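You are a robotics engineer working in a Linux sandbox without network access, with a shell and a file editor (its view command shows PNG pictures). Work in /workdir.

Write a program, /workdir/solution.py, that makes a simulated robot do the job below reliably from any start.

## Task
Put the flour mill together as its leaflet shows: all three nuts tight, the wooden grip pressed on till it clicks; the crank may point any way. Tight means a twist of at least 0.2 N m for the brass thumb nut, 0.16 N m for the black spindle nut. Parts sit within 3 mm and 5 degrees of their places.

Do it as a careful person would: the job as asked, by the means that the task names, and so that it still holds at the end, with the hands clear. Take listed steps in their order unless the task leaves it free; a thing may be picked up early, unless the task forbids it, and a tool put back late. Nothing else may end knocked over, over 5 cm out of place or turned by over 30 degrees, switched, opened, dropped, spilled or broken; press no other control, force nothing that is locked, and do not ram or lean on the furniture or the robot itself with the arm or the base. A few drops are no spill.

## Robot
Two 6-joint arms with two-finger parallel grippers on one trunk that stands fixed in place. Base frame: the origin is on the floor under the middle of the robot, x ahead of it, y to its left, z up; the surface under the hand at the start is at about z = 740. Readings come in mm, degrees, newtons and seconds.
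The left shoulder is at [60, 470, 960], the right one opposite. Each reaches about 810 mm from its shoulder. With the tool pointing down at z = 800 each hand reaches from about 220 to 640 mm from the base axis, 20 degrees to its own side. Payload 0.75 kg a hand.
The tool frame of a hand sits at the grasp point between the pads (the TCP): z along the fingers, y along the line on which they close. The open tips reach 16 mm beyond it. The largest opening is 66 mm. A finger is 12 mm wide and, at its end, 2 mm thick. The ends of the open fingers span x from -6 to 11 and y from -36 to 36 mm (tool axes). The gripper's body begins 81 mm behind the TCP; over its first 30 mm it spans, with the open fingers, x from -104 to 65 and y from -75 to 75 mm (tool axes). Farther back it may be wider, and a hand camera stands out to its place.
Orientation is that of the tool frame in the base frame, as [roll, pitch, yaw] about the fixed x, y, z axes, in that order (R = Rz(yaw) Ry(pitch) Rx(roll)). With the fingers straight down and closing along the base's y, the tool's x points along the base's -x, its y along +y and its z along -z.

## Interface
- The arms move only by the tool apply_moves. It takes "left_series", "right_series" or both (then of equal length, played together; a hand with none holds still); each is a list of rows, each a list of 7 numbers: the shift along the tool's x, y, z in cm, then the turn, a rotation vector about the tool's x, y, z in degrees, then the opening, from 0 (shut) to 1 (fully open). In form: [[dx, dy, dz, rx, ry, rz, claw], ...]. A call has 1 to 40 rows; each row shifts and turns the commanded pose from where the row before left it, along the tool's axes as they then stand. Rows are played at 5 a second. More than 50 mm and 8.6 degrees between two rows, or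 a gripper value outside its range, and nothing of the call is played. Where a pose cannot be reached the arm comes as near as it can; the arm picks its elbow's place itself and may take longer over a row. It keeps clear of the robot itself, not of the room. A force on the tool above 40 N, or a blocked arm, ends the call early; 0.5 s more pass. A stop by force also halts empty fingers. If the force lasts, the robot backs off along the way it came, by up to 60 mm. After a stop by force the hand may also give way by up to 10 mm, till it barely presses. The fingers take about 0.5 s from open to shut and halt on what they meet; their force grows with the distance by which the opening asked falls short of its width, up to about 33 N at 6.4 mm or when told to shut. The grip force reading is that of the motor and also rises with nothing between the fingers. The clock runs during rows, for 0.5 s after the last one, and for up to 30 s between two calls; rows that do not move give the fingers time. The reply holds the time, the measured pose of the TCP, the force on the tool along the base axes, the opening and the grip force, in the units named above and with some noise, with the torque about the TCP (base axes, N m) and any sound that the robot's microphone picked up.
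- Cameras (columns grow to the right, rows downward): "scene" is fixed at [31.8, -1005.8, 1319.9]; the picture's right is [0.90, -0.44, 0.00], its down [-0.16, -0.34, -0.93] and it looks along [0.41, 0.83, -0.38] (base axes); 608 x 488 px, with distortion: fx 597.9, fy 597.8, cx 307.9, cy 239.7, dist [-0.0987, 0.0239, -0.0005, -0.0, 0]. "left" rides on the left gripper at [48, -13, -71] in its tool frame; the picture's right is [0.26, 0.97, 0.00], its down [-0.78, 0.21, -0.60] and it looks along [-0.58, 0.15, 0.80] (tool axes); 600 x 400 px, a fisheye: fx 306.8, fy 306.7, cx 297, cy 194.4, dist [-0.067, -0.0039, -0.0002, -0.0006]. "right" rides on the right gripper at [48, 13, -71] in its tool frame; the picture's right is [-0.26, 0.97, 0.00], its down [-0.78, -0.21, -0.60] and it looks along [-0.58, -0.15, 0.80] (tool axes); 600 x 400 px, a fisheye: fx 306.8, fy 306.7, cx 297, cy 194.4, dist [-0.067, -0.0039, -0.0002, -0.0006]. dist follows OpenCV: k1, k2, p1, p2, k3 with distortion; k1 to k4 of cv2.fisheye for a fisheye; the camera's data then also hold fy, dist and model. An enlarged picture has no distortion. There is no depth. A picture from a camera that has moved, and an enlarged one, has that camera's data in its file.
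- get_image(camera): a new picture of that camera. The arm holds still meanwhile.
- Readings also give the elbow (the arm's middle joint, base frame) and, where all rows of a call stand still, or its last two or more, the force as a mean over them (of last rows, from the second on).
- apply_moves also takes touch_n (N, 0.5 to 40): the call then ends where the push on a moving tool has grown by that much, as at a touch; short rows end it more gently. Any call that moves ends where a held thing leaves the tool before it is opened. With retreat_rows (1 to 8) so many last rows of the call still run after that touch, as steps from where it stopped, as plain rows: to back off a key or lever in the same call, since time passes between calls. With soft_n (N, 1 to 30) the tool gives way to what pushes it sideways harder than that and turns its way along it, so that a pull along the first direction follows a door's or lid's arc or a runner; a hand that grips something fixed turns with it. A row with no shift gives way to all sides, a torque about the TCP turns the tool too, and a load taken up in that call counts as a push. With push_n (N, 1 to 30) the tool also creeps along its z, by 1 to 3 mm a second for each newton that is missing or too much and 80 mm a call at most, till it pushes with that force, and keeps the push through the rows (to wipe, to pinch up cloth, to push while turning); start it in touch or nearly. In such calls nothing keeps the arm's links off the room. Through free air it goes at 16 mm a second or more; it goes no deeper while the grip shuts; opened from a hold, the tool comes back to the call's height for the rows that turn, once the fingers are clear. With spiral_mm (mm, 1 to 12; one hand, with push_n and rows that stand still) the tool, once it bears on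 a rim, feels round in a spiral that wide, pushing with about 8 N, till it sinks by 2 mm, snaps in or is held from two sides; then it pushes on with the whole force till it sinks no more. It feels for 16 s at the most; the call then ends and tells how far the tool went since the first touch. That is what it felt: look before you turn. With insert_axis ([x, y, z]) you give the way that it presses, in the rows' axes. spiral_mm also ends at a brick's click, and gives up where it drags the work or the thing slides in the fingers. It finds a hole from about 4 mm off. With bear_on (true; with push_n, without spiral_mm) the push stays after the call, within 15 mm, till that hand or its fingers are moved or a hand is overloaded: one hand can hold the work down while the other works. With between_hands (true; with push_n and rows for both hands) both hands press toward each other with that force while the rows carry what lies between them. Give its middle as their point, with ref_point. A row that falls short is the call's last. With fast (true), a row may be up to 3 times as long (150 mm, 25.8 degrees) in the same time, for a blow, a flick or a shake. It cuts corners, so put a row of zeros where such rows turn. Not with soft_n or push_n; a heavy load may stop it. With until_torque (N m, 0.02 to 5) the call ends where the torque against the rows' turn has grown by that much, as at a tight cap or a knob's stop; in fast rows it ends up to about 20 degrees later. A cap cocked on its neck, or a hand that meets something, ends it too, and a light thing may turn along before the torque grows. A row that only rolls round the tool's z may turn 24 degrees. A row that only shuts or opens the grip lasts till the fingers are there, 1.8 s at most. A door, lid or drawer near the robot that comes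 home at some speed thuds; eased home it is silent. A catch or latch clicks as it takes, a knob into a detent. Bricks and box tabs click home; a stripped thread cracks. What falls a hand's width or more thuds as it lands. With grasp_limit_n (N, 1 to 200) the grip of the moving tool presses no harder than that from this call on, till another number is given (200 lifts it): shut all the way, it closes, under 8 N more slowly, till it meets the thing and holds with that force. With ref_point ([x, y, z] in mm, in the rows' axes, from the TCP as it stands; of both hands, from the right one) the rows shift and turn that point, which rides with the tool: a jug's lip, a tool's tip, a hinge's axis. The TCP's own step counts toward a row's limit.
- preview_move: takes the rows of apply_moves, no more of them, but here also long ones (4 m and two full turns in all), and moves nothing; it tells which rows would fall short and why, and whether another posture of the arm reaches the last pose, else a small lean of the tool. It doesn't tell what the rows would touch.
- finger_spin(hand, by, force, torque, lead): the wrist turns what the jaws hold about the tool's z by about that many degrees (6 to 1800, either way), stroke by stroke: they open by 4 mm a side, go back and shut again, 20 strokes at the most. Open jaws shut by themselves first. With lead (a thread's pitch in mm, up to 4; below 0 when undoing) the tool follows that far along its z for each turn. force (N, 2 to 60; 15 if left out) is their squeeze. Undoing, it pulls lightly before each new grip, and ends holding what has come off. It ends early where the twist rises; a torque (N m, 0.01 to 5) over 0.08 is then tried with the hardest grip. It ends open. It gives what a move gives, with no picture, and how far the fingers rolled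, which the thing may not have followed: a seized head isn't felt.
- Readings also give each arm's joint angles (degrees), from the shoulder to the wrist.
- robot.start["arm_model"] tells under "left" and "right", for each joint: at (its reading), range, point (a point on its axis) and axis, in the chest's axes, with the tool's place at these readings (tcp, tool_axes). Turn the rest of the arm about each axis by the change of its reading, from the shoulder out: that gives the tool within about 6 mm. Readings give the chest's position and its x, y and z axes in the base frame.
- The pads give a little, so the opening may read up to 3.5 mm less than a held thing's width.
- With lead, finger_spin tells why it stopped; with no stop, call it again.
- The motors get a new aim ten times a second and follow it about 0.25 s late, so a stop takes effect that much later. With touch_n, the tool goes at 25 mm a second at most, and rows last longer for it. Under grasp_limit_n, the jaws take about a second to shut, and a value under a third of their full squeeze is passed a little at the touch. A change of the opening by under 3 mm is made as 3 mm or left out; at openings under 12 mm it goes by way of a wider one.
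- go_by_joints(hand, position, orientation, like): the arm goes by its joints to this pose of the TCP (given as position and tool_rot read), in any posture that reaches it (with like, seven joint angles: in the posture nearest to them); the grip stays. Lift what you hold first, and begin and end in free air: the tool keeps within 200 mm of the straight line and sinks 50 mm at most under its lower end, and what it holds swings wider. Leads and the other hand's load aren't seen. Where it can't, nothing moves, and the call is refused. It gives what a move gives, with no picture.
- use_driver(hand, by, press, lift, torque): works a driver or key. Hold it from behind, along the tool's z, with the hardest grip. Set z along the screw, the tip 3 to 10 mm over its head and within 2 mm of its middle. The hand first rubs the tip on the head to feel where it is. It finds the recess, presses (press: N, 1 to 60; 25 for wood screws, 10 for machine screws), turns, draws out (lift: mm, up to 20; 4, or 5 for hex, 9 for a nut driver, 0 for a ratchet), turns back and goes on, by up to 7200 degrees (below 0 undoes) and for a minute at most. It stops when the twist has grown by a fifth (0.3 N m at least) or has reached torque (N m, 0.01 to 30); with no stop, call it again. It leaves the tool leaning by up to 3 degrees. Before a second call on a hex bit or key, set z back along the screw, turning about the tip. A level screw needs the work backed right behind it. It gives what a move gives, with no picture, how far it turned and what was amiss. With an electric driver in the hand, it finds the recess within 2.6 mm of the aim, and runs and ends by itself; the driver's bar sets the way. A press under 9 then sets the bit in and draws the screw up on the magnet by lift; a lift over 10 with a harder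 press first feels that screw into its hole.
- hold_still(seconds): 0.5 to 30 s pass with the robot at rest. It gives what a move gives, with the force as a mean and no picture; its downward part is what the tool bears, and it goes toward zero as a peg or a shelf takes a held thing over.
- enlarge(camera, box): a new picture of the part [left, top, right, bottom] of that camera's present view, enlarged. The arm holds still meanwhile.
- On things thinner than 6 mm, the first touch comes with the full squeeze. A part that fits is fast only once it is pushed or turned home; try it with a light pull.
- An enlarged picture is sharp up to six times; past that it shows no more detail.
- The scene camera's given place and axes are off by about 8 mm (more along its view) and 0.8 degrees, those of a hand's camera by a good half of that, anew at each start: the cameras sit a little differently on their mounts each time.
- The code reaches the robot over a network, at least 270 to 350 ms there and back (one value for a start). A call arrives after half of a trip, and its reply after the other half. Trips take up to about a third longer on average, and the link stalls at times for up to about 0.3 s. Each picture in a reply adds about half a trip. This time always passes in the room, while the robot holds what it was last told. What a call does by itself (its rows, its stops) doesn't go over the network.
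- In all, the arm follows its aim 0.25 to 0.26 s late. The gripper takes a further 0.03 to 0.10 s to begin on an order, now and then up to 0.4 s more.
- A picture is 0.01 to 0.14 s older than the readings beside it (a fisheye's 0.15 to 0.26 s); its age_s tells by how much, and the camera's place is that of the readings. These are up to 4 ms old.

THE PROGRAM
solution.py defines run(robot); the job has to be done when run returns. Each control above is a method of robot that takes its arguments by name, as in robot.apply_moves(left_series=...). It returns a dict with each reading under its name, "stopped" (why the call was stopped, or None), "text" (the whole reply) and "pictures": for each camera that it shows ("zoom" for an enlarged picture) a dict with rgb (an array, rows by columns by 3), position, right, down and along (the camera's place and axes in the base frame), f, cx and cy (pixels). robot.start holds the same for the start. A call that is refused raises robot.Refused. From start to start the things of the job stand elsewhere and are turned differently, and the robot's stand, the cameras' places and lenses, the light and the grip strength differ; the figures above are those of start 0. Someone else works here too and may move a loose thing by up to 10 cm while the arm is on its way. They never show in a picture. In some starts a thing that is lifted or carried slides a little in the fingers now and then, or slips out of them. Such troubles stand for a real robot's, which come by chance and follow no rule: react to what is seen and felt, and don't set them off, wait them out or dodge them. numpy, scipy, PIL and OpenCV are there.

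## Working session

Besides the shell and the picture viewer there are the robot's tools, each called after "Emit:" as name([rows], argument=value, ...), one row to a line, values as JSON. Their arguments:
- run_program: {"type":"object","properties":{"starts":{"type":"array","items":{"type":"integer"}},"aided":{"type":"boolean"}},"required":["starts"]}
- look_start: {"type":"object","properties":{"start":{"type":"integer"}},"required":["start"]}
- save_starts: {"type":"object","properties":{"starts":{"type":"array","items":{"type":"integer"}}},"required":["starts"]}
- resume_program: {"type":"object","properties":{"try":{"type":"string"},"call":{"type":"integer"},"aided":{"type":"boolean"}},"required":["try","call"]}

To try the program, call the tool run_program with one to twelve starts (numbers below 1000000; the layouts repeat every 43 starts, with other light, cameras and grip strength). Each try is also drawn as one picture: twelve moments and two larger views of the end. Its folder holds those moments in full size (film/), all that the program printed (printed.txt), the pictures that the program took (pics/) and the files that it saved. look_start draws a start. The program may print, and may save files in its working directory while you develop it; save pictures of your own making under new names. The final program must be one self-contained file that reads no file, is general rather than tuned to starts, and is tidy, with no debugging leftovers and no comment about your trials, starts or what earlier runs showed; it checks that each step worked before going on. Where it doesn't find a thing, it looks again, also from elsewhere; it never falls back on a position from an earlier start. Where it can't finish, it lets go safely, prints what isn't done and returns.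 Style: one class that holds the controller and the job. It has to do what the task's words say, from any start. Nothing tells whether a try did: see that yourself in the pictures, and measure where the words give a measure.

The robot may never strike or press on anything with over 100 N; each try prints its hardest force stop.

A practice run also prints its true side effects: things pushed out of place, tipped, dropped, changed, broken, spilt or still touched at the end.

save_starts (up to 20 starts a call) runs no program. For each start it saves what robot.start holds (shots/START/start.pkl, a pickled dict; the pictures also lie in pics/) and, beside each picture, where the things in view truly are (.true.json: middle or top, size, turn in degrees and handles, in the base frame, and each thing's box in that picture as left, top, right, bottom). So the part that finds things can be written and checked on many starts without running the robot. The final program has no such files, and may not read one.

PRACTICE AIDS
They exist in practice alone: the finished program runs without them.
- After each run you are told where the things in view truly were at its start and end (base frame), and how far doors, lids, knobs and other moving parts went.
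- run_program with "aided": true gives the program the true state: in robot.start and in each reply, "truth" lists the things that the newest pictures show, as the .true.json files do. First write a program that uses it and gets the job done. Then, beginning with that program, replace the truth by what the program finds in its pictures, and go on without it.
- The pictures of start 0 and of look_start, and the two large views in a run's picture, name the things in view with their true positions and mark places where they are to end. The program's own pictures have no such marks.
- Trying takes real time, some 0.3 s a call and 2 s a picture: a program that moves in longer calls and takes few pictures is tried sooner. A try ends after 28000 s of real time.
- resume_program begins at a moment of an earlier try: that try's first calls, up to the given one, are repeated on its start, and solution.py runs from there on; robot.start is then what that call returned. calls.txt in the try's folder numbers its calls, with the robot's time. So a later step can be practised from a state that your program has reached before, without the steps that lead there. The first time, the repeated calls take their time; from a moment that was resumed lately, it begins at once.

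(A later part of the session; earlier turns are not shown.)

```bash
cd /workdir; cat src/f_5_nuts.py src/f_6_job.py src/y_run.py
```

```text
    # ------------------------------------------------------------ screwing and pressing

    def roll(self, hand, turn, rest=0, **options):
        """Rolls a hand about its own axis, clockwise from behind; tells whether it went all the way."""
        count, claw = int(abs(turn) / 23.9) + 1, self.arms[hand].opening / 66
        rows = [[0, 0, 0, 0, 0, float(turn) / count, claw]] * count + [[0] * 6 + [claw]] * rest
        self.note(self.robot.apply_moves(**{hand + "_series": rows}, **options))
        return not self.reply["stopped"]

    def straddle(self, name, hand, angle):
        """Opens the fingers, winds the wrist to an angle and centres it over a nut, the fingertips half way down that."""
        part, arm, height = PARTS[name], self.arms[hand], BONES[PARTS[name].kind][:, 2].max()
        self.squeeze(**{hand: part.width + 10})
        room = (carry(self.pose(hand), TIP) - self.seat(name, 0)[:3, 3])[2]
        if room < 8:
            self.move({hand: [flat(0, 0, 11 - room) @ self.pose(hand)]}, 12)
        if not self.roll(hand, angle - arm.joints[5] * arm.axes[5] @ arm.tool[:3, 2]):
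            raise Setback("the wrist was blocked")
        self.loosen(name, [0.1, 0.1, 1.5, 0, 0, 0])
        if not self.look(hand, name, [], ["body", "bridge"]):
            self.lose(name)
            raise Setback(f"the {name} does not show on its rod")
        for attempt in range(8):
            x, y, z = self.items[name].pose[:3, 3]
            spot = carry(self.pose(part.on), [x, y, np.clip(z - part.seat[2], 0, part.thread) + part.seat[2] + height / 2 + TIP[2]])
            goal = pointing(spot, facing(self.pose(hand)))
            off = gap(self.pose(hand), goal)
            if norm(off[:2]) < 1.2 + 0.1 * attempt and abs(off[2]) < 2 + 0.15 * attempt:
                break
            self.move({hand: [goal]}, 12)
        say("   nut", self.items[name].pose[:3, 3].round(1), "off", off[:3].round(1))

    def wrench(self, name, hand):
        """Turns a snug nut on in small steps with the hardest grip; tells whether it is then tight."""
        self.straddle(name, hand, -20)
        self.squeeze(**{hand: 0})
        twists = []
        while len(twists) < 20 and (len(twists) < 4 or max(twists) > 0.12):
            self.roll(hand, 1.5, 3)
            twists.append(-self.arms[hand].read[:3, 2] @ self.reply[hand + "_wrist_torque"])
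            if twists[-1] > 1.65 * PARTS[name].torque:
                break
        say("   twists", np.round(twists, 2))
        return max(twists) > 1.35 * PARTS[name].torque

    def tighten(self, name):
        """Runs a nut down its thread stroke by stroke, with a light grip, and pulls it tight."""
        part, spot = PARTS[name], self.pose(name)[:3, 3]
        hand = min(HANDS, key=lambda hand: norm(spot - self.arms[hand].shoulder))
        self.arms[hand].opening = part.width + 10
        self.travel(hand, pointing(spot + 55 * Z, bearing(spot - self.arms[hand].shoulder)), self.post(other(hand)))
        for stroke in range(14):
            self.straddle(name, hand, -150)
            self.squeeze(**{hand: part.width - 3.5})
            if (not self.roll(hand, 300, until_torque=0.08) or stroke > 8) and self.wrench(name, hand):
                self.squeeze(**{hand: part.width + 10})
                break
        else:
            raise Setback(f"the {name} does not get tight")
        self.withdraw(hand)
        self.items[name].pose[2, 3] = part.seat[2]
        if self.inspect(name, part.thread) > 2.5:
            raise Setback(f"the {name} is not down on its seat")

    def poise(self, name, spot, yaws, tilts):
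        """Brings shut fingertips close before a spot on a mounted part, to push it along its way.

        Gives the hand, and a function for the tool's pose at which the tips are some distance short of that spot.
        """
        way, start = self.pose("body")[:3, :3] @ PARTS[name].way, carry(self.pose(name), spot)
        touches = [(tilt, pointing(start, yaw, tilt) @ frame(-TIP)) for yaw, tilt in product(yaws, tilts)]
        options = [(0.5 * tilt, [touch, *(flat(*15 * way + lift * Z) @ touch for lift in (0, 40, 90))], touch) for tilt, touch in touches]
        (cost, touch), hand = min(((self.choose(hand, options, 0, self.obstacles(start, [name]), TABLE), hand) for hand in HANDS),
                                  key=lambda plan: plan[0][0])
        say("   poise", name, hand, "cost %.1f yaw %.0f tilt %.0f" % (cost, facing(touch), 180 - lean(touch)))

        def short(by):
            return flat(*(carry(self.pose(name), spot) - start + by * way)) @ touch

        self.travel(hand, flat(0, 0, 20) @ short(15), self.post(other(hand)))
        self.loosen(name, 0.5 * abs(np.r_[PARTS[name].way, 0, 0, 0]))
        for camera in (hand, other(hand)):
            self.look(camera, name, [PARTS[name].on], ["body"])
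        self.squeeze(**{hand: 0})
        self.move({hand: [short(13)]}, 8)
        for _ in range(4):
            if norm(np.cross(gap(self.pose(hand), short(0))[:3], way)) > 1.2:
                self.move({hand: [short(8)]}, 8)
        return hand, short

    def shut_drawer(self):
        """Pushes the drawer shut by its knob if it has crept out while the mill was moved."""
        for attempt in range(3):
            self.enter_seated("drawer", 0)
            out = self.inspect("drawer", 30)
            if out < 1.5:
                return
            if out == np.inf:
                raise Setback("the drawer does not show in the mill")
            hand, short = self.poise("drawer", (-68, 0, 19), heading(self.pose("body")) + np.arange(-60, 61, 10), (30, 40, 50, 60))
            self.move({hand: [short(2 - attempt - self.miss("drawer", 0, 0)[0])]}, 3, rest=2, contact=True)
            self.move({hand: [short(15)]}, 8)
            self.withdraw(hand)
        raise Setback("the drawer does not shut")

    def press_home(self, name):
        """Presses on a part's top with the shut fingers, harder step by step, till it clicks."""
        hand, short = self.poise(name, BONES[name][:, 2].max() * Z, range(-90, 91, 15), (0, 10, 20))
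        for depth in range(2, 34, 2):
            if self.clicked or not self.move({hand: [short(-depth)]}, 4, rest=2, contact=True):
                break
            if self.reply[hand + "_wrist_force"][2] > 35 or self.pose(hand)[2, 3] < short(-14)[2, 3]:
                break
        self.move({hand: [short(10)]}, 6)
        self.withdraw(hand)
        self.items[name].pose[2, 3] = PARTS[name].seat[2]
        if self.inspect(name, 5) > 2.5:
            self.lose(name)
            raise Setback(f"the {name} is not down on its pin")
        if not self.clicked:
            raise Setback(f"the {name} has not clicked")

    # ------------------------------------------------------------ the job

    def check_seat(self, name, most):
        """Notes whether a part, at most that far out, is on its seat, or a nut on its thread."""
        out = self.inspect(name, most)
        if out == np.inf:
            self.lose(name)
        elif out < PARTS[name].thread + PARTS[name].near:
            self.seated.add(name)
        return name in self.seated

    def recover(self, name):
        """Looks for a lost part: on its way to the seat if it was last there, then on the table."""
        part = PARTS[name]
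        if name in self.items and self.miss(name, 0, 0)[1] < 25:
            self.enter_seated(name, heading(inv(self.pose(part.on)) @ self.pose(name)))
            self.check_seat(name, part.gates[0] + 4)
        if not self.known(name):
            self.find(name)

    def put_on(self, name):
        """Brings a part to its seat, or a nut to its thread."""
        if PARTS[name].on != "body" and name not in self.mounted():
            self.follow_turn(PARTS[name].on)
        self.stand_up(name)
        cost, hand, grasp = self.plan_pick(name)
        self.grasp(name, cost, hand, grasp)
        self.clicked = False
        if PARTS[name].kind in ("shaft", "pillar"):  # these would not go back onto their pegs
            self.places[name] = self.plan_lay(name, hand, grasp, [0])[1]
        self.lift(name, hand)
        if not self.check_seat(name, self.place(name, hand)):
            raise Setback(f"the {name} is not in its place")

    def mount(self, name):
        """Does the leaflet's step for one part."""
        if not self.known(name):
            self.recover(name)
        if name not in self.seated:
            self.put_on(name)
        if PARTS[name].thread:
            self.tighten(name)
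        if name == "grip" and not self.clicked:
            self.press_home(name)

    def insist(self, step, *arguments):
        """Tries a step anew after each setback, up to eight times."""
        for attempt in range(8):
            try:
                if not self.known("body"):
                    self.find_mill()
                return step(*arguments)
            except Setback as setback:
                say(f"note {setback}")
                self.free_hands()
                if attempt == 7 or attempt > 4:
                    raise

    def calibrate(self):
        """Learns how each hand's camera sits from the sight of its fingers."""
        self.move({hand: [self.station(hand, np.array([550, y]))] for hand, y in zip(HANDS, (40, -40))})
        for hand in HANDS:
            self.match(self.shoot(hand, carry(self.pose(hand), [(0, -50, 16), (0, 50, 16), (0, 0, -20)])), hand + " fingers")

    def assemble(self):
        self.calibrate()
        self.insist(self.survey)
        self.insist(self.fetch_mill, DOCK)
        for name in list(PARTS)[1:]:
            self.insist(self.mount, name)
            if name == "drawer":
                self.insist(self.fetch_mill, BENCH)
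                self.insist(self.shut_drawer)
            self.done.append(name)
        self.done.remove("drawer")
        self.insist(self.shut_drawer)

    def work(self):
        """Does the job, or as much of it as can be done."""
        try:
            self.assemble()
            print("The mill is put together.")
        except Exception as error:
            print(f"Stopped, as {error}. Not done:", ", ".join(name for name in list(PARTS)[1:] if name not in self.done))
            self.free_hands()


def run(robot):
    MillAssembler(robot).work()
```

```bash
cd /workdir; for d in runs/045*; do echo == $d; grep -A1 "twists" $d/log.txt | grep -v "^--" | grep -v "nut \[" | cut -c1-170; done
```

```text
== runs/045_start19
   twists [0.12 0.18 0.17 0.23 0.23 0.22 0.26 0.24 0.25 0.29 0.24 0.2  0.18 0.18 0.15 0.15 0.09 0.13 0.16 0.22]
   #650 squeeze {'left': 36} [(36.0, 0.0)]
   twists [0.2  0.27 0.27 0.32 0.32 0.41]
   #751 squeeze {'right': 36} [(36.2, 0.1)]
   twists [0.22 0.13 0.27]
   #874 squeeze {'left': 44} [(43.9, 0.0)]
== runs/045_start52
   twists [0.06 0.1  0.16 0.15 0.13 0.15 0.12 0.2  0.16 0.17 0.15 0.15 0.15 0.16 0.13 0.17 0.15 0.06 0.12 0.16]
   #607 squeeze {'left': 36} [(36.3, 0.0)]
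   twists [0.16 0.19 0.24 0.24 0.22 0.28 0.3  0.3  0.32 0.36]
   #628 squeeze {'left': 36} [(36.5, 0.1)]
   twists [0.21 0.27 0.32 0.31 0.31 0.36]
   #738 squeeze {'right': 36} [(35.6, 0.0)]
   twists [0.1  0.07 0.09 0.12 0.13 0.16 0.18 0.16 0.17 0.21 0.23 0.26 0.24 0.28]
   #909 squeeze {'right': 44} [(43.9, 0.0)]
== runs/045_start55
   twists [0.08 0.15 0.14 0.09 0.06 0.02 0.03 0.02 0.05 0.15 0.18 0.16 0.2  0.17 0.18 0.21 0.26 0.3  0.3  0.3 ]
   #604 squeeze {'left': 36} [(36.3, 0.0)]
   twists [0.11 0.13 0.1  0.05 0.03 0.06 0.1  0.15 0.14 0.12 0.19 0.18 0.18 0.28 0.27 0.25 0.28 0.31 0.32 0.37]
   #728 squeeze {'right': 36} [(36.3, 0.1)]
   twists [0.19 0.26 0.24 0.27]
   #885 squeeze {'right': 44} [(44.0, 0.0)]
== runs/045_start57
   twists [0.19 0.22 0.22 0.3  0.31 0.29 0.26 0.31 0.23 0.24 0.24 0.15 0.11 0.14 0.18 0.18 0.22 0.25 0.25 0.31]
   #617 squeeze {'left': 36} [(36.3, 0.0)]
   twists [0.18 0.24 0.21 0.22 0.11 0.09 0.12 0.11 0.21 0.2  0.3  0.28 0.27 0.34]
   #730 squeeze {'right': 36} [(36.3, 0.1)]
   twists [0.12 0.29]
   #867 squeeze {'right': 44} [(44.0, 0.1)]
== runs/045_start59
   twists [0.17 0.24 0.27 0.21 0.28 0.26 0.31 0.28 0.33 0.39]
   #685 squeeze {'left': 36} [(36.3, 0.1)]
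   twists [0.2  0.16 0.24 0.24 0.26 0.29 0.31 0.28 0.37]
   #787 squeeze {'right': 36} [(36.3, 0.1)]
   twists [0.16 0.15 0.19 0.19 0.27]
   #953 squeeze {'right': 44} [(43.7, 0.1)]
== runs/045_start60
   twists [0.06 0.15 0.2  0.22 0.19 0.22 0.25 0.22 0.28 0.27 0.3  0.29 0.27 0.31 0.31 0.31 0.25 0.27 0.16 0.14]
   #618 squeeze {'left': 36} [(35.9, 0.1)]
   twists [0.18 0.24 0.23 0.23 0.28 0.29 0.31 0.29 0.22 0.24 0.23 0.01 0.03 0.06 0.04 0.1  0.1  0.18 0.23 0.23]
   #744 squeeze {'right': 36} [(36.1, 0.0)]
```

```bash
cd /workdir; cat src/f_4_parts.py
```

```text
    # ------------------------------------------------------------ picking

    def mounted(self):
        return [name for name in self.parts() if self.items[name].parent in PARTS]

    def check_hold(self, hand):
        arm = self.arms[hand]
        if arm.held and (arm.width < max(PARTS[arm.held].width - 6, 0.3) or "left the tool" in str(self.reply["stopped"])):
            raise Setback(f"the {arm.held} slipped out")

    def grasp(self, name, cost, hand, grasp):
        """Closes a hand on a part as planned."""
        if cost > 600:
            raise Setback(f"the {name} cannot be taken where it is")
        part, arm = PARTS[name], self.arms[hand]

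        def above(lift):
            return flat(0, 0, lift) @ self.pose(name) @ grasp

        clear = self.bones(name)[:, 2].max() - carry(above(0), 16 * Z)[2] + 10
        arm.opening = 66
        self.travel(hand, above(clear + 50), self.post(other(hand)))
        for lift in (clear, 0):
            self.loosen(name, self.on_table(name, self.pose(name), 1, 0.3, 1))
            if not self.look(hand, name) and name not in self.mounted():
                self.lose(name)
                self.phantoms.append(self.thing(part.kind, self.pose(name)))
                raise Setback(f"the {name} is not where it was")
            if not lift:
                self.squeeze(**{hand: part.width + (7 if name in self.mounted() else 20)})
            self.move({hand: [above(lift)]}, 12)
        for _ in range(2):
            off = gap(self.pose(hand), above(0))
            touching = self.reply[hand + "_wrist_force"][2] > 12
            if touching and off[2] > 4:
                raise Setback(f"the fingers met something on their way to the {name}")
            if norm(off[:3]) > 1.5 and not touching:
                self.move({hand: [above(0)]})
        self.squeeze(**{hand: 0})
        if not max(part.width - 5, 0.3) < arm.width < part.width + 5:
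            raise Setback(f"the fingers missed the {name}")
        held = inv(self.pose(hand)) @ self.pose(name)
        held[1, 3] = inv(grasp)[1, 3]
        arm.held, arm.taken = name, Record(pose=self.pose(name), hold=held, on_mill=name in self.mounted())
        if not arm.taken.on_mill:
            self.places[name] = arm.taken.pose
        self.enter(name, hand, held, [1, 0.7, 1, 1.5, 2, 2])

    def lift(self, name, hand):
        """Lifts a grasped part off the table, or draws it off the mill, and sees how it sits in the fingers."""
        part, taken, shift = PARTS[name], self.arms[hand].taken, 25 * Z
        if taken.on_mill:
            way = self.pose("body")[:3, :3] @ part.way
            shift = way * (part.gates[0] + 16 - gap(taken.pose, self.seat(name, 0))[:3] @ way)
        self.move({hand: [flat(*shift) @ self.pose(hand)]}, 12)
        self.check_hold(hand)
        if not self.see_hold(name, hand):
            raise Setback(f"the {name} does not show in the fingers")
        self.check_slide(name, hand)

    def see_hold(self, name, hand, *others):
        """Looks at a held part with its hand's camera; where it seems to have slid far, the other camera has a say."""
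        former = self.items[name].pose
        seen = self.look(hand, name, *others)
        if norm(gap(self.items[name].pose, former)) > 7 and not self.look(other(hand), name):
            self.enter(name, hand, former, 0.6 * np.array(self.jolt(name)))
            seen = self.look(other(hand), name) | self.look(hand, name)
        return seen

    def check_slide(self, name, hand):
        item, hold = self.items[name], self.arms[hand].taken.hold
        if not PARTS[name].period:
            item.pose = item.pose @ flat(0, 0, 0, heading(inv(item.pose) @ hold))
        slid = gap(inv(item.pose), inv(hold))
        if norm(slid[:3]) > 8 or norm(slid[3:5]) > PARTS[name].askew:
            raise Setback(f"the {name} slid in the fingers")

    def open_up(self, hand, top):
        """Lets the arm's strain go, opens the fingers and lifts them over a height."""
        arm = self.arms[hand]
        self.move({hand: [self.pose(hand)]})
        self.squeeze(**{hand: max(arm.width, PARTS[arm.held].width if arm.held else 0) + 7})
        arm.held = None
        self.move({hand: [flat(0, 0, max(top - carry(self.pose(hand), 16 * Z)[2], 0) + 20) @ self.pose(hand)]}, 15)
        self.squeeze(**{hand: 66})

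    def set_down(self, hand):
        """Puts a held part down on its place on the table."""
        arm, name = self.arms[hand], self.arms[hand].held
        place = self.places[name]

        def above(lift):
            goal = place @ inv(self.items[name].pose)
            return flat(0, 0, lift) @ (goal if lean(goal) > 115 else place @ inv(arm.taken.hold))

        if norm(gap(self.pose(hand), above(0))[[0, 1, 3, 4, 5]]) > 20:
            self.travel(hand, above(25))
            self.see_hold(name, hand)
        for lift, contact in ((6, False), (-1.5, True)):
            self.move({hand: [above(lift)]}, 8, contact=contact)
            self.check_hold(hand)
        self.enter(name, None, place, self.on_table(name, place, 3, 1.5, 5))
        self.open_up(hand, self.bones(name)[:, 2].max())

    def stand_up(self, name):
        """Turns a part that has fallen over upright again, a quarter turn at a time."""
        for _ in range(5):
            if lean(self.pose(name)) < 40:
                return
            cost, hand, grasp, place = self.plan_turn(name)
            self.grasp(name, cost, hand, grasp)
            self.lift(name, hand)
            self.places[name] = place
            self.set_down(hand)
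        raise Setback(f"the {name} does not stand up")

    def free_hands(self):
        """Leaves both hands open and empty after a setback."""
        for hand, arm in self.arms.items():
            try:
                self.check_hold(hand)
                if arm.held:
                    self.set_down(hand)
            except Setback:
                self.lose(arm.held)
                arm.held = None
            if arm.opening < 66:
                self.open_up(hand, carry(self.pose(hand), 16 * Z)[2] + 20)

    # ------------------------------------------------------------ placing

    def sight(self, name, hand, gate):
        """Measures a held part against the mill, with its own hand's camera and with the other one from the side."""
        self.loosen("body", [0.2, 0.2, 0.05, 0.01, 0.01, 0.05])
        self.loosen(name, [0.1, 0.1, 0.1, 0.2, 0.3, 0.1])
        if PARTS[name].on != "body":
            self.loosen(PARTS[name].on, [0, 0, 0, 0, 0, 2])
        rest = [key for key in self.mounted() if key != "drawer"]
        own = self.see_hold(name, hand, ["body"], rest)
        side = self.look(other(hand), name, [], ["body", *rest], [self.seat(name, 0, gate)[:3, 3] - 30 * Z])
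        if not own and not side:
            raise Setback(f"the {name} does not show in the fingers")
        self.check_slide(name, hand)

    def miss(self, name, yaw, out):
        """How far a part's leading end is from a place on its way to the seat: along that way, and across it."""
        part = PARTS[name]
        way, nose = self.pose("body")[:3, :3] @ part.way, -part.way * (BONES[part.kind] @ -part.way).max()
        off = carry(self.pose(name), nose) - carry(self.seat(name, yaw, out), nose)
        return off @ way, norm(np.cross(off, way))

    def lag(self, name, yaw):
        """How far out of its seat the hindmost point of a part's leading end is."""
        part, bones = PARTS[name], BONES[PARTS[name].kind]
        front = bones[bones @ part.way < (bones @ part.way).min() + 5]
        return ((carry(inv(self.seat(name, yaw)) @ self.pose(name), front) - front) @ part.way).max()

    def lead(self, name, yaw, out, pace=8, contact=False, **options):
        """Leads a held part to that far out of its seat; tells how far out it then is."""
        hand = self.items[name].parent
        self.move({hand: [self.seat(name, yaw, out) @ inv(self.items[name].pose)]}, pace, rest=2, contact=contact, **options)
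        self.check_hold(hand)
        return self.miss(name, yaw, 0)[0]

    def stir(self, name, yaw, size):
        """Bears lightly on a held part while it circles and rocks a little, so that it may find its way."""
        hand, way, out = self.items[name].parent, PARTS[name].way, self.miss(name, yaw, 0)[0]
        self.lead(name, yaw, out)
        self.play({hand: [self.seat(name, yaw + 2.5 * size * np.sin(1.5 * angle), out - min(angle * 2, 5))
                          @ frame(size * np.sin(angle / 4) * carry(frame(turn=np.degrees(angle) * way), Y))
                          @ inv(self.items[name].pose) for angle in np.linspace(0, 4 * np.pi, 20)[1:]]}, contact=True)
        self.check_hold(hand)

    def feel_in(self, hand):
        """Lets the arm feel round in a spiral until a held part sinks into its fit."""
        arm = self.arms[hand]
        self.note(self.robot.apply_moves(**{hand + "_series": [[0] * 7] * 2}, push_n=6, spiral_mm=3))
        arm.slack, arm.strain = np.zeros((2, 6))
        self.check_hold(hand)

    def line_up(self, name, hand, yaw, gate):
        """Brings a held part just short of a gate, in line with its seat."""
        if not 9 < self.miss(name, yaw, gate)[0] < 22:
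            self.lead(name, yaw, gate + 11)
        self.sight(name, hand, gate)
        self.lead(name, yaw, gate + 4)
        self.sight(name, hand, gate)
        for _ in range(6):
            out = self.lead(name, yaw, gate + 2)
            if out > gate + 4 and self.reply[hand + "_wrist_force"] @ self.pose("body")[:3, :3] @ PARTS[name].way > 11:
                gate = out
                self.lead(name, yaw, gate + 8)
            elif self.miss(name, yaw, gate + 2)[1] < 0.6:
                break
        say("   miss", np.round(self.miss(name, yaw, gate + 2), 2), gap(self.pose(name), self.seat(name, yaw, gate + 2)).round(2))

    def pass_gate(self, name, hand, yaw, gate):
        for attempt in range(4):
            self.line_up(name, hand, yaw, gate)
            if PARTS[name].snug:
                self.feel_in(hand)
            else:
                self.lead(name, yaw, max(gate - 8, -2), 4, True)
            for size in (1 + 0.6 * attempt, 0):
                felt = self.lag(name, yaw)
                self.see_hold(name, hand)
                say("   gate", gate, "lag %.1f %.1f" % (felt, self.lag(name, yaw)))
                if max(felt, self.lag(name, yaw)) < max(gate - 3, 3, PARTS[name].thread + 1.4):
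                    return
                self.check_slide(name, hand)
                if size:
                    self.stir(name, yaw, size)
        raise Setback(f"the {name} does not go on")

    def feed(self, name, hand, yaw, gate):
        """Feeds a part level into a sharp-edged mouth. The steps are short and all one way, so that no joint turns back."""
        for attempt in range(10):
            for out in (11, 8):
                self.lead(name, yaw, gate + out)
                self.sight(name, hand, gate)
            for out in (5.5, 3, 0.5):
                self.lead(name, yaw, gate + out)
            say("   miss", np.round(self.miss(name, yaw, gate), 2), gap(self.pose(name), self.seat(name, yaw, gate + 2)).round(2))
            if self.miss(name, yaw, gate)[1] < 1 + 0.2 * attempt and all(
                    self.lead(name, yaw, gate - depth) < gate - depth + 2.5 + 0.1 * depth for depth in (2, 4.5, 7, 10)):
                return
            say("   gate", gate, "lag %.1f" % self.lag(name, yaw))
        raise Setback(f"the {name} does not go in")

    def descend(self, name, yaw, goal):
        """Leads a held part on to that far out of its seat, or firmly home; tells how far out it ends."""
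        for attempt in range(6):
            out = self.lead(name, yaw, goal or -2, 8, True, touch_n=22)
            say("   out", out)
            if out < (goal + 4 if goal else 0.8):
                break
            if out > 4:
                self.stir(name, yaw, 1 + 0.3 * attempt)
        return out

    def enter_seated(self, name, yaw):
        part = PARTS[name]
        self.enter(name, part.on, flat(*part.seat, yaw), [0.6, 0.6, 0.7, 0.4, 0.4, 3 * bool(part.period)])

    def withdraw(self, hand):
        self.open_up(hand, max(self.bones(name)[:, 2].max() for name in ("body", *self.mounted())))
        self.travel(hand, self.post(hand))

    def place(self, name, hand):
        """Takes a held part to its seat and lets go; gives how far out of its seat it may be at most."""
        part = PARTS[name]
        self.look(other(hand), "body")
        yaw, drop = self.plan_place(name, hand, inv(self.items[name].pose))[1]
        self.travel(hand, self.seat(name, yaw, part.gates[0] + 16) @ inv(self.items[name].pose))
        for gate in part.gates:
            if gate > drop:
                (self.feed if name == "drawer" else self.pass_gate)(name, hand, yaw, gate)
        out = self.descend(name, yaw, drop + part.thread)
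        self.enter_seated(name, yaw)
        self.withdraw(hand)
        return max(out, 0) + 1.5 + part.near

    def behold(self, points):
        """Both hands' pictures, from their posts, of some points on the mill."""
        away = [hand for hand in HANDS if norm(gap(self.pose(hand), self.post(hand))) > 30]
        if away:
            self.move({hand: self.flight(hand, self.post(hand)) for hand in away})
        points = np.vstack([*points, carry(self.pose("body"), level(oblong(-40, 40, -64, 64), 56))])
        views = [self.shoot(hand, points) for hand in HANDS]
        self.loosen("body", [0.3, 0.3, 0.05, 0.01, 0.01, 0.1])
        if not any([self.match(view, "body", self.jolt("body")) for view in views]):
            self.follow_shove(views)
        return views

    def follow_shove(self, views):
        """Finds the mill in some pictures after it was pushed aside, along with all that it carries."""
        former = self.pose("body")
        for view in views:
            fit = self.fit(view, "body", [20, 20, 0.5, 0.05, 0.05, 20])[0]
            if fit:
                self.enter("body", None, self.pose(view.camera) @ fit.pose, [3, 3, 1, 0.1, 0.1, 2])
                if all(self.match(view, "body") for view in views):
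                    return
                self.items["body"].pose = former
        self.lose("body")
        raise Setback("the mill is not where it was")

    def judge(self, views, name, pose, jolt):
        """How well some pictures show a part within a jolt of a pose on its parent."""
        item = self.items[name]
        former, item.pose = item.pose, pose
        fits = [fit for fit in (self.fit(view, name, jolt)[0] for view in views) if fit and fit.count]
        item.pose = former
        return np.average([merit(fit) for fit in fits], weights=[fit.count ** 0.5 for fit in fits]) if fits else 0

    def follow_turn(self, name):
        """Finds anew how a part stands that is free to turn on the spindle."""
        item, jolt = self.items[name], np.r_[PARTS[name].sag * np.array([0.05, 0.05, 0.05, 0.6, 0.6]), 7]
        poses = [item.pose @ flat(0, 0, 0, turn) for turn in np.arange(0, PARTS[name].period, 20)]
        views = self.behold([carry(self.pose(item.parent) @ pose, BONES[name]) for pose in poses])
        item.pose = max(poses, key=lambda pose: self.judge(views, name, pose, jolt))
        self.loosen(name, jolt)
        for view in views:
            self.match(view, name)
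        say("   turn", name, heading(self.pose(name)) - 90, lean(item.pose))

    def inspect(self, name, most):
        """How far out of its seat, up to the most given, both hands' cameras show a part; infinite if they don't."""
        part, item = PARTS[name], self.items[name]
        if part.on == "crank":
            self.follow_turn("crank")
        views = self.behold([self.bones(name) + out * self.pose(part.on)[:3, :3] @ part.way for out in (0, most)])

        def case(out, jolt):
            pose = nudge(item.pose, np.r_[out * part.way, 0, 0, 0])
            return Record(score=self.judge(views, name, pose, jolt) - 0.1 * any(jolt), pose=pose, jolt=jolt)

        cases = [case(out, [0] * 6) for out in np.arange(0, most + 2, 2.5)]
        if max(case.score for case in cases) < 0.7:
            cases += [case(out, [2, 2, 2, 5, 5, 5 * bool(part.period)]) for out in np.arange(2, most + 5, 7)]
        say("   inspect", name, np.round([case.score for case in cases], 2))
        best = max(cases, key=lambda case: case.score)
        item.pose = best.pose
        if best.score < part.least:
            return np.inf
        self.loosen(name, best.jolt)
        for view in views:
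            self.match(view, name)
        say("   seat", name, (item.pose[:3, 3] - part.seat).round(2), "lean %.1f yaw %.1f" % (lean(item.pose), heading(item.pose)))
        return max((item.pose[:3, 3] - part.seat) @ part.way, 0.6 * (lean(item.pose) - part.sag))
```

```bash
cd /workdir; sed -n 1,130p src/z_dev.py; cat src/d_arms.py | sed -n 1,104p
```

```text
# ================================================================ DEV ONLY
import pickle, time, os, traceback
np.set_printoptions(precision=2, suppress=True, linewidth=220)
LOG = open("log.txt", "w")
def say(*a):
    print(*a, file=LOG); LOG.flush()


NAMES={'red mill body':'body','flour drawer':'drawer','grey millstone':'grey stone','brass bush':'bush','drive shaft':'shaft','beige millstone':'beige stone','wooden stone casing':'casing','copper hopper':'hopper','black pillar':'pillar','red bridge bar':'bridge','mill crank':'crank','brass thumb nut':'thumb nut','black spindle nut':'spindle nut','wooden crank grip':'grip'}


class Tap:
    def __init__(s, robot):
        s.robot, s.start, s.Refused, s.calls = robot, robot.start, robot.Refused, []
        s.true, s.offset = {}, 0; s.keep("start", {}, robot.start)
    def keep(s, name, kw, r):
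        d = {k: v for k, v in r.items() if k != "pictures"}
        d["pictures"] = {c: {k: v for k, v in p.items() if k != "rgb"} for c, p in r.get("pictures", {}).items()}
        s.calls.append((name, kw, d))
    def __getattr__(s, name):
        def call(**kw):
            r = getattr(s.robot, name)(**kw); s.keep(name, kw, r)
            notes = [l for l in r["text"].split("\n") if l and not l.startswith(("left_", "right_", "t:", "chest", "truth")) and "joints allow" not in l and "stops so far" not in l]
            for t in r.get("truth", []):
                if t["name"] in NAMES: s.true.setdefault(NAMES[t["name"]], [])
            for n in {NAMES.get(t["name"]) for t in r.get("truth", [])} - {None}: s.true[n] = [t for t in r["truth"] if NAMES.get(t["name"]) == n]
            if name not in ("get_image", "enlarge") and (notes or r["stopped"]): say("   #%d" % (len(s.calls) - 1), name, r["stopped"], " | ".join(notes)[:400])
            return r
        return call


class Dev(MillAssembler):
    def __init__(s, robot):
        s.views, s.fits, s.number = [], [], 0
        super().__init__(robot)
    def shoot(s, camera, *a, **k):
        v = super().shoot(camera, *a, **k); s.number += 1; v.number = s.number
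        v.canvas = v.rgb.astype("u1").copy(); v.call = len(s.robot.calls) - 1
        s.views.append(v); s.flush(3)
        return v
    def flush(s, keep):
        while len(s.views) > keep:
            v = s.views.pop(0); cv2.imwrite("v%03d.jpg" % v.number, v.canvas[..., ::-1], [cv2.IMWRITE_JPEG_QUALITY, 88])
    def match(s, view, name, *a, **k):
        before = inv(s.pose(view.camera)) @ s.pose(name); t = time.process_time()
        global align
        real, got = align, []
        def spy(*args):
            got.append((args, real(*args))); return got[-1][1]
        align = spy
        try: score = super().match(view, name, *a, **k)
        finally: align = real
        after = inv(s.pose(view.camera)) @ s.pose(name)
        args, fit = min(got, key=lambda g: norm(gap(g[1].pose, after)) if g[1] else 0) if score else got[0]
        if fit:
            after = inv(s.pose(view.camera)) @ s.pose(name); took = not np.allclose(after, before); R = s.pose(view.camera)[:3, :3]; g = gap(fit.pose, before)
            say("   v%03d %-5s %-13s %s %.2f n%4d u%.1f" % (view.number, view.camera[:5], name, ("ok " if args is got[0][0] else "JLT") if took else "REJ", fit.score, fit.count, norm(fit.unknowns)), np.r_[R @ g[:3], R @ g[3:]].round(1), "%.1fs" % (time.process_time() - t))
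            P, T = visible(view, args[1], fit.pose, args[3], 5)
            for u, v in project(view, carry(fit.pose, P)).round().astype(int): view.canvas[v:v + 2, u] = (0, 255, 0) if took else (255, 0, 255)
            s.fits.append(dict(view=view.number, camera=view.camera, name=name, before=before, pose=fit.pose, cov=args[4], score=fit.score, took=took,
                               world={n: inv(s.pose(view.camera)) @ s.pose(n) for n in [*s.parts(), *HANDS]}, widths={h: a.width for h, a in s.arms.items()}, cam=s.pose(view.camera)))
        else: say("   v%03d %-5s %-13s hidden" % (view.number, view.camera[:5], name))
        return score
    def play(s, paths, *a, **k):
        ok = super().play(paths, *a, **k)
        for h, p in paths.items():
            e = gap(s.pose(h), p[-1])
            say("   #%d %-5s to" % (len(s.robot.calls) - 1, h), p[-1][:3, 3].round(0), "err", e.round(1), "F", np.round(s.reply[h + "_wrist_force"]), "w", s.reply[h + "_width"], *(["strain", s.arms[h].strain.round(1)] if k.get("contact") else []))
        return ok
    def squeeze(s, **k):
        super().squeeze(**k); say("   #%d squeeze" % (len(s.robot.calls) - 1), k, [(s.reply[h + "_width"], s.reply[h + "_finger_force"]) for h in k])
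    def plan_pick(s, name):
        t = time.process_time(); c, h, g = r = super().plan_pick(name); T = s.pose(name) @ g
        say("   plan", name, h, "cost %.1f tilt %.0f swing %.0f" % (c, 180 - lean(T), wrap(facing(T) - outward(s.arms[h], T))), "place %.1f %s" % (lambda c, t: (c, np.array(t)))(*s.plan_place(name, h, g)), "%.1fs" % (time.process_time() - t))
        return r
    def plan_turn(s, name):
        t = time.process_time(); c, h, g, p = r = super().plan_turn(name)
        if h: say("   plan_turn", name, h, "cost %.1f lean %.0f -> %.0f tool tilt %.0f -> %.0f" % (c, lean(s.pose(name)), lean(p), 180 - lean(s.pose(name) @ g), 180 - lean(p @ g)), p[:3, 3].round(), "%.1fs" % (time.process_time() - t))
        return r
    def adopt(s, guesses, names, least):
        if s.fallen: say("   guesses", [(g.kind, round(g.score, 2), round(lean(g.pose)), *g.pose[:3, 3].round().tolist()) for g in sorted(guesses, key=lambda g: -g.score)[:5]])
        return super().adopt(guesses, names, least)
    def roll(s, hand, turn, *a, **k):
        ok = super().roll(hand, turn, *a, **k)
        if abs(turn) > 5: say("   #%d roll %.0f ->" % (len(s.robot.calls) - 1, turn), s.arms[hand].joints[5], s.pose(hand)[:3, 3].round(1), "F", np.round(s.reply[hand + "_wrist_force"]), "w", s.arms[hand].width, s.reply[hand + "_finger_force"])
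        return ok
    def tell(s, *names):
        for n in names:
            T = s.pose(n); B = s.bones(n); c = (B.min(0) + B.max(0)) / 2
            say("   est", n, c.round(1), "z %.1f..%.1f yaw %.1f lean %.1f" % (B[:, 2].min(), B[:, 2].max(), heading(T) - 90, lean(T)), "true", [(t["centre"], t["foot_top_z"], t["yaw"], t.get("tilt")) for t in s.robot.true.get(PARTS[n].kind, [])])
    def checkpoint(s, tag):
        pickle.dump({k: v for k, v in s.__dict__.items() if k not in ("robot", "views", "fits", "number")} | {"start": s.robot.start}, open("state_%s.pkl" % tag.replace(" ", ""), "wb"))
        say("checkpoint", tag, "call", len(s.robot.calls) - 1 + s.robot.offset)
    def close(s):
        s.flush(0); pickle.dump((s.robot.calls, s.fits), open("tap.pkl", "wb"))
        for h, a in s.arms.items(): say(h, "flaws", a.flaws, "mount", gap(s.items[h + " camera"].pose, a.mount))
        say("cpu", time.process_time())


def traced(name):
    inner = getattr(MillAssembler, name)
    def outer(s, *a, **k):
        say("> %s #%d t%.0f" % (name, len(s.robot.calls) - 1, s.reply["t"]), *[x for x in a if isinstance(x, (str, int, float))])
        try: return inner(s, *a, **k)
        except Setback as e:
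            say("! Setback in", name, e); raise
    setattr(Dev, name, outer)
for _n in ("survey", "stand_up", "search", "find_mill", "fetch_mill", "drag", "grasp", "set_down", "place", "pass_gate", "feed", "find", "tighten", "press_home", "shut_drawer", "recover", "verify", "thread", "screw", "assemble", "release", "inspect"):
    if hasattr(MillAssembler, _n): traced(_n)


def from_truth(s):
    for t in s.robot.start["truth"]:
        if t["name"] in NAMES:
            n = NAMES[t["name"]]; T = flat(*t["centre"][:2], t["foot_top_z"][0], t["yaw"] + 90)
            if n in ("pillar", "thumb nut"): n += " 2" if n + " 1" in s.items else " 1"
            s.enter(n, None, T @ flat(2, 38, 0) if n == "crank" else T, [2, 2, 1, .05, .05, 1.5 * bool(PARTS[n].period)])


def run(robot):
    tap = Tap(robot)
    if "arm_model" in robot.start and robot.start["t"] < 0.01: job = Dev(tap); job.resumed = None
    else:
        file, call = open("/workdir/resume.txt").read().split(); state = pickle.load(open(file, "rb"))
        job = Dev.__new__(Dev); job.clicked = False; job.fallen = set(); job.phantoms = []; tap.start, tap.offset = state.pop("start"), int(call); job.__dict__.update(state, robot=tap, views=[], fits=[], number=0, resumed=file.split("state_")[1][:-4])
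    try: experiment(job)
    except Exception: say(traceback.format_exc()); print(traceback.format_exc().strip().split("\n")[-1][-200:])
    finally: job.close()
# ---------------------------------------------------------------- the arms' kinematics

MOTORS = [0, 1, 3, 4, 5, 6]
SAG = np.array([0, -1.05, -0.45, 0, 0, 0])          # aim less angle of a joint in the middle of its play
PLAY = np.array([0.1, 0.72, 0.3, 0.12, 0.15, 0.15])  # friction holds a joint this far to either side
REACH = 594                                          # from the shoulder to the wrist
WRIST = 200                                          # from the wrist to the TCP
FLAWS = np.array([1, 1, 1, 2.5, 2.5, 2.5, 4, 4, 3, 1, 2, 10, 10] + [0.6] * 3 + [0.12] * 3)
DRIFT = slice(13, 19)


def reading(reply, hand):
    pose = frame(reply[hand + "_position"])
    pose[:3, :3] = Rotation.from_euler("xyz", reply[hand + "_tool_rot"], degrees=True).as_matrix()
    return pose


def make_arm(start, hand):
    model, chest, tool = start["arm_model"][hand], frame(start["chest position"]), np.eye(4)
    chest[:3, :3] = np.transpose(start["chest axes"])
    tool[:3, :3], tool[:3, 3] = Rotation.from_matrix(np.transpose(model["tool_axes"])).as_matrix(), model["tcp"]
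    axes = np.array(model["axis"])[MOTORS] @ chest[:3, :3].T
    pivots, rest = carry(chest, np.array(model["point"])[MOTORS]), np.array(model["at"])[MOTORS]
    return Record(rest=rest, pivots=pivots, axes=axes / norm(axes, axis=1)[:, None], tool=chest @ tool,
                  shoulder=pivots[1], mount=inv(reading(start, hand)) @ camera_pose(start["pictures"][hand]),
                  joints=rest, read=reading(start, hand), slack=np.zeros(6), strain=np.zeros(6),
                  flaws=np.zeros(len(FLAWS)), opening=66.0, width=66.0, held=None)


def forward(arm, joints):
    """The tool's pose as the motors read it, and how each of the arm's flaws nudges it.

    The flaws are the joints' offsets (so the first six columns are the Jacobian), a shift of the arm's foot,
    the give of four joints under weight, and a drift that stands for the rest.
    """
    pose, pivots, axes = np.eye(4), [], []
    for pivot, axis, angle in zip(arm.pivots, arm.axes, joints - arm.rest):
        pivots.append(carry(pose, pivot))
        axes.append(pose[:3, :3] @ axis)
        turn = frame(turn=axis * angle)
        turn[:3, 3] = pivot - turn[:3, :3] @ pivot
        pose = pose @ turn
    pose, pivots, axes = pose @ arm.tool, np.array(pivots), np.array(axes)
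    jacobian = np.vstack([np.radians(np.cross(axes, pose[:3, 3] - pivots)).T, axes.T])
    loads = np.cross(axes, carry(pose, -0.6 * WRIST * Z) - pivots)[:, 2] / 1000
    return pose, np.c_[jacobian, np.eye(6, 3), (jacobian * loads)[:, 1:5], np.eye(6)]


def inverse(arm, goal, joints, flaws):
    for _ in range(20):
        pose, effects = forward(arm, joints)
        step = np.linalg.lstsq(effects[:, :6], gap(goal, nudge(pose, effects @ flaws)), rcond=1e-3)[0]
        joints = joints + step * min(1, 15 / (abs(step).max() + 1e-9))
        if abs(step).max() < 0.005:
            break
    return joints


def overreach(arm, pose):
    """How far the wrist lies beyond the arm's reach, measured level."""
    offset = carry(pose, -WRIST * Z) - arm.shoulder
    return norm(offset[:2]) - np.sqrt(max(REACH ** 2 - offset[2] ** 2, 0))


def wrist_state(arm, pose):
    """By how many degrees the tool has to tip down to keep clear of a straight wrist, and the wrist's roll."""
    offset = carry(pose, -WRIST * Z) - arm.shoulder
    upper, fore, span = norm(arm.pivots[2] - arm.shoulder), norm(arm.pivots[4] - arm.pivots[2]), norm(offset)
    dip = np.arccos(min((span ** 2 + fore ** 2 - upper ** 2) / (2 * span * fore), 1)) - np.arcsin(offset[2] / span)
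    forearm = (flat(0, 0, 0, bearing(offset)) @ frame(turn=(0, np.degrees(dip), 0)))[:3, :3]
    _, aside, up = pose[:3, 2] @ forearm
    hinge = np.cross(forearm[:, 0], pose[:3, 2]) @ pose[:3, :3]
    return np.degrees(0.24 - 3 * aside ** 2 + up), bearing((hinge[1], hinge[0]))


def outward(arm, pose):
    return bearing(pose[:3, 3] - arm.shoulder)


def facing(pose):
    """The yaw of a tool pose, as pointing takes it."""
    return bearing(pose[:3, 1]) - 90


def viewpoint(arm, target, yaw, tilt, away):
    """The tool pose from which the hand's camera looks straight at a target that far away."""
    pose = pointing((0, 0, 0), yaw, tilt)
    pose[:3, 3] = target - carry(pose @ arm.mount, away * Z)
    return pose


def blend(arm, start, goal, share, position):
    """A tool pose at a position, turned part of the way from start to goal; the wrist rolls the way that it can."""
    yaws = [outward(arm, pose) + wrap(facing(pose) - outward(arm, pose)) for pose in (start, goal)]
    first, last = (flat(0, 0, 0, -yaw) @ pose for pose, yaw in zip((start, goal), yaws))
    pose = flat(0, 0, 0, yaws[0] + share * (yaws[1] - yaws[0])) @ frame(turn=share * gap(last, first)[3:]) @ first
    pose[:3, 3] = position
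    return pose


def other(hand):
    return HANDS[hand == "left"]
```

```bash
cd /workdir; cat src/e_core.py
```

```text
class Setback(Exception):
    """A step did not work out."""


class MillAssembler:
    """Keeps a Kalman filter over arms, cameras and parts, and puts the mill together by it."""

    def __init__(self, robot):
        self.robot, self.reply = robot, robot.start
        self.items, self.covariance, self.places = {}, np.zeros((0, 0)), {}
        self.seated, self.fallen, self.phantoms, self.done, self.clicked = set(), set(), [], [], False
        self.arms = {hand: make_arm(robot.start, hand) for hand in HANDS}
        self.lenses = {camera: make_view(picture, camera + " camera") for camera, picture in robot.start["pictures"].items()}
        self.enter("scene camera", None, camera_pose(robot.start["pictures"]["scene"]), [8] * 3 + [0.7] * 3)
        for hand, arm in self.arms.items():
            self.enter(hand, None, None, FLAWS)
            self.enter(hand + " camera", hand, arm.mount, [4.5] * 3 + [0.4] * 3)
            self.enter(hand + " fingers", hand, np.eye(4), [0.2] * 3 + [0.1] * 3)
        self.note(robot.start)

    # ------------------------------------------------------------ what is where

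    def enter(self, name, parent, pose, spread):
        """Starts afresh what is known of an item: its pose on its parent and the deviations of that."""
        if name in self.items:
            slots = self.items[name].slots
        else:
            slots = len(self.covariance) + np.arange(len(spread))
            self.covariance = np.pad(self.covariance, (0, len(spread)))
        self.items[name] = Record(parent=parent, pose=pose, slots=slots, lost=False)
        self.covariance[slots] = self.covariance[:, slots] = 0
        self.loosen(name, spread)

    def loosen(self, name, spread):
        slots = self.items[name].slots
        self.covariance[slots, slots] += np.square(spread)

    def locate(self, name):
        """An item's pose in the base frame, and the twist that each unknown of the filter gives it."""
        item, twist = self.items[name], np.zeros((6, len(self.covariance)))
        if name in HANDS:
            arm = self.arms[name]
            pose = nudge(arm.read, arm.effects @ arm.flaws)
            twist[:, item.slots] = lever(np.eye(3), pose[:3, 3]) @ arm.effects
            return pose, twist
        parent, twist = self.locate(item.parent) if item.parent else (np.eye(4), twist)
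        pose = parent @ item.pose
        twist[:, item.slots] += lever(parent[:3, :3], pose[:3, 3])
        return pose, twist

    def pose(self, name):
        return self.locate(name)[0]

    def lose(self, name):
        """Notes that a part is no longer where it was last seen."""
        self.enter(name, None, self.pose(name), [0] * 6)
        self.items[name].lost = True
        self.seated.discard(name)

    def known(self, name):
        return name is None or name in self.items and not self.items[name].lost and self.known(self.items[name].parent)

    def parts(self):
        return [name for name in PARTS if self.known(name)]

    def model(self, name):
        if name in PARTS:
            return SHAPES[PARTS[name].kind]
        return fingers(round(self.arms[self.items[name].parent].width, 1))

    # ------------------------------------------------------------ seeing

    def shoot(self, camera, points=None, least=150):
        """A new picture, enlarged round these points of the base frame if any are given."""
        if points is None:
            picture = self.robot.get_image(camera=camera)["pictures"][camera]
        else:
            whole = self.lenses[camera]
            size = np.array(whole.rgb.shape[1::-1])
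            pixels = project(whole, carry(inv(self.pose(camera + " camera")), points)).clip(0, size)
            half = np.clip((np.ptp(pixels, axis=0).max() + 30) / 2, least / 2, 160)
            middle = ((pixels.min(0) + pixels.max(0)) / 2).clip(half, size - half)
            box = [int(edge) for edge in (*(middle - half), *(middle + half))]
            picture = self.robot.enlarge(camera=camera, box=box)["pictures"]["zoom"]
        if camera in HANDS:
            self.track(camera, camera_pose(picture) @ inv(self.arms[camera].mount))
        return make_view(picture, camera + " camera")

    def screens(self, view, but):
        """All that may hide something in a view, as (shape, pose in the camera's frame, margin)."""
        into = inv(self.pose(view.camera))
        things = [(self.model(name), into @ self.pose(name), -0.3) for name in self.parts() if name != but]
        for hand in HANDS:
            if view.camera != hand + " camera":
                things.append((gripper(round(self.arms[hand].width)), into @ self.pose(hand), 1.0))
            elif but != hand + " fingers":
                things.append((self.model(hand + " fingers"), into @ self.pose(hand), 1.0))
        return things

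    def fit(self, view, name, jolt=0):
        """Fits an item to a picture as far as the filter, and a jolt, allow; also tells how its unknowns nudge the item."""
        (camera, camera_twist), (pose, twist) = self.locate(view.camera), self.locate(name)
        effects = inv(lever(camera[:3, :3], pose[:3, 3])) @ (twist - camera_twist)
        own = effects[:, self.items[name].slots] * jolt
        return align(view, self.model(name), inv(camera) @ pose, self.screens(view, name),
                     effects @ self.covariance @ effects.T + own @ own.T), effects

    def match(self, view, name, jolt=None):
        """Fits an item to a picture and, if its edges are there, learns from it; tells whether they were.

        A jolt is how far the item may have moved since it was last seen; it counts only if it fits much better.
        """
        (fit, effects), least = self.fit(view, name), PARTS[name].least if name in PARTS else 0.5
        if not fit or name == "body" and fit.count < 60:
            return False
        if jolt is not None and merit(fit) < 0.75:
            wide = self.fit(view, name, jolt)[0]
            if wide.score >= least and merit(wide) > merit(fit) + 0.06 and wide.count > (400 if name == "body" else 70):
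                self.loosen(name, jolt)
                fit = wide
        if fit.score >= least:
            gain = self.covariance @ effects.T @ inv(fit.basis).T
            self.covariance -= gain @ (np.eye(6) - fit.covariance) @ gain.T
            change = gain @ fit.unknowns
            for key, item in self.items.items():
                if key in HANDS:
                    self.arms[key].flaws += change[item.slots]
                else:
                    item.pose = nudge(item.pose, change[item.slots])
        return fit.score >= least

    def jolt(self, name):
        """How far a part may move unseen: a little in the fingers, more on the table, not at all on the mill."""
        parent = self.items[name].parent
        return [7, 1, 7, 4, 12, 4] if parent in HANDS else None if parent else self.on_table(name, self.pose(name), 8, 0.5, 8)

    def on_table(self, name, pose, shift, height, turn):
        """The deviations of a loose part's pose; one that has fallen may lie askew."""
        tilt = 0.05 + 0.3 * turn * (PARTS[name].kind in self.fallen)
        return [shift, shift, height, tilt, tilt, turn * bool(PARTS[name].period or 30 < lean(pose) < 150)]

    def look(self, camera, name, framed=(), also=(), spots=()):
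        """Takes a picture, enlarged round what shows of a part, of the framed ones and round some points.

        Matches all these parts and the ones given also; tells whether the first, which alone may have moved, was seen.
        """
        lens, into = self.lenses[camera], inv(self.pose(camera + " camera"))
        points = [carry(self.pose(key), visible(lens, self.model(key), into @ self.pose(key), self.screens(lens, key), 2)[0])
                  for key in (name, *framed)]
        if not sum(map(len, points)):
            return False
        view = self.shoot(camera, np.vstack([*points, *spots]), 100)
        seen = self.match(view, name, None if self.items[name].parent == other(camera) else self.jolt(name))
        for key in dict.fromkeys([*framed, *also]):
            self.match(view, key)
        return seen

    # ------------------------------------------------------------ moving

    def track(self, hand, read):
        arm, drift = self.arms[hand], self.items[hand].slots[DRIFT]
        moved = gap(read, arm.read)
        kept = np.exp(-norm(moved[:3]) / 150 - norm(moved[3:]) / 40 - 0.005)
        arm.flaws[DRIFT] *= kept
        self.covariance[drift] *= kept
        self.covariance[:, drift] *= kept
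        self.covariance[drift, drift] += (1 - kept ** 2) * FLAWS[DRIFT] ** 2
        arm.read, arm.joints = read, inverse(arm, read, arm.joints, 0 * FLAWS)
        arm.effects = forward(arm, arm.joints)[1]

    def note(self, reply):
        self.reply = reply
        self.clicked |= any(sound in str(reply.get("heard")) for sound in ("snap", "click"))
        for hand, arm in self.arms.items():
            arm.joints, arm.width = np.array(reply[hand + "_joint angles"])[MOTORS], reply[hand + "_width"]
            self.track(hand, reading(reply, hand))

    def play(self, paths, rest=1, contact=False, **options):
        """Leads each hand through its poses, a row each, with the play of the joints taken up beforehand.

        In contact, what an arm falls short by is kept as its strain; the next move in free air lets that go.
        """
        series, plans = {}, {}
        for hand, poses in paths.items():
            arm = self.arms[hand]
            joints, slack, rows = arm.joints, arm.slack, []
            aim = joints + slack + arm.strain
            for number, pose in enumerate(poses, 1):
                ahead = inverse(arm, pose, joints, arm.flaws)
                joints, slack = ahead, np.clip(slack + 5 * (ahead - joints), -PLAY, PLAY)
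                former, aim = aim, joints + slack + arm.strain * (1 if contact else 1 - number / len(poses))
                rows.append(gap(inv(forward(arm, former + SAG)[0]) @ forward(arm, aim + SAG)[0], np.eye(4)))
            series[hand], plans[hand] = np.array(rows), (arm.joints, aim, slack)
        pieces = np.ceil(np.max([np.maximum(norm(rows[:, :3], axis=1) / 48, norm(rows[:, 3:], axis=1) / 8.4)
                                 for rows in series.values()], 0)).astype(int).clip(1)
        series = {hand: np.vstack([np.repeat(rows / pieces[:, None], pieces, 0), np.zeros((rest, 6))]) / [10, 10, 10, 1, 1, 1]
                  for hand, rows in series.items()}
        for first in range(0, pieces.sum() + rest, 40):
            self.note(self.robot.apply_moves(**options, **{
                hand + "_series": [[*row, self.arms[hand].opening / 66] for row in rows[first:first + 40].tolist()]
                for hand, rows in series.items()}))
            upset = self.reply["stopped"] or "out of reach" in self.reply["text"]
            if upset:
                break
        for hand, (before, aim, slack) in plans.items():
            arm = self.arms[hand]
            lag = 0 * aim if upset else aim - arm.joints
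            sliding = (abs(slack) == PLAY) & (abs(arm.joints - before) > 0.3) & (not upset)
            arm.slack = np.where(sliding, slack, lag.clip(-PLAY, PLAY))
            arm.strain = (lag - arm.slack) * contact
            jacobian = arm.effects[:, :6]
            way = jacobian[:3] @ (aim - before)
            overshoot = min(way @ jacobian[:3] @ arm.strain, 0) * way / (way @ way + 1e-9)
            arm.strain -= np.linalg.lstsq(jacobian, np.r_[overshoot, 0, 0, 0], rcond=1e-3)[0]
        return not upset

    def route(self, hand, waypoints, pace):
        """Poses a row apart through the waypoints, easing in and out and kept within reach."""
        arm, corners = self.arms[hand], [self.pose(hand), *waypoints]
        marks = [0]
        for start, goal in zip(corners, waypoints):
            turn = 10 * norm(gap(blend(arm, start, goal, 0.1, 0), start)[3:])
            marks.append(marks[-1] + max(norm(gap(goal, start)[:3]) / pace, turn / 6.5, 1e-6))
        share, poses = np.linspace(0, 1, int(1.25 * marks[-1]) + 3)[1:], []
        for mark in marks[-1] * (share - np.sin(2 * np.pi * share) / (4 * np.pi) * min(1, 5 / (marks[-1] + 3))):
            leg = min(np.searchsorted(marks, mark), len(waypoints)) - 1
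            start, goal, part = corners[leg], corners[leg + 1], (mark - marks[leg]) / (marks[leg + 1] - marks[leg])
            pose = blend(arm, start, goal, part, (start + part * (goal - start))[:3, 3])
            for _ in range(3):
                sideways = flat(0, 0, 0, outward(arm, pose))[:3, 1]
                pose = nudge(pose, np.r_[0, 0, 0, 0.8 * sideways * max(wrist_state(arm, pose)[0] - 3, 0)])
            inward = (arm.shoulder - carry(pose, -WRIST * Z)) * [1, 1, 0]
            pose[:3, 3] += inward / norm(inward) * max(overreach(arm, pose) - 4, 0)
            poses.append(pose)
        return poses

    def move(self, goals, pace=30.0, **options):
        paths = {hand: self.route(hand, waypoints, pace) for hand, waypoints in goals.items()}
        count = max(map(len, paths.values()))
        return self.play({hand: [poses[int(np.ceil((k + 1) * len(poses) / count)) - 1] for k in range(count)]
                          for hand, poses in paths.items()}, **options)

    def squeeze(self, **openings):
        """Sets the opening of one hand or both, in mm."""
        for hand, opening in openings.items():
            self.arms[hand].opening = float(np.clip(opening, 0, 66))
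        self.note(self.robot.apply_moves(**{hand + "_series": [[0] * 6 + [self.arms[hand].opening / 66]] * 2 for hand in openings}))
```

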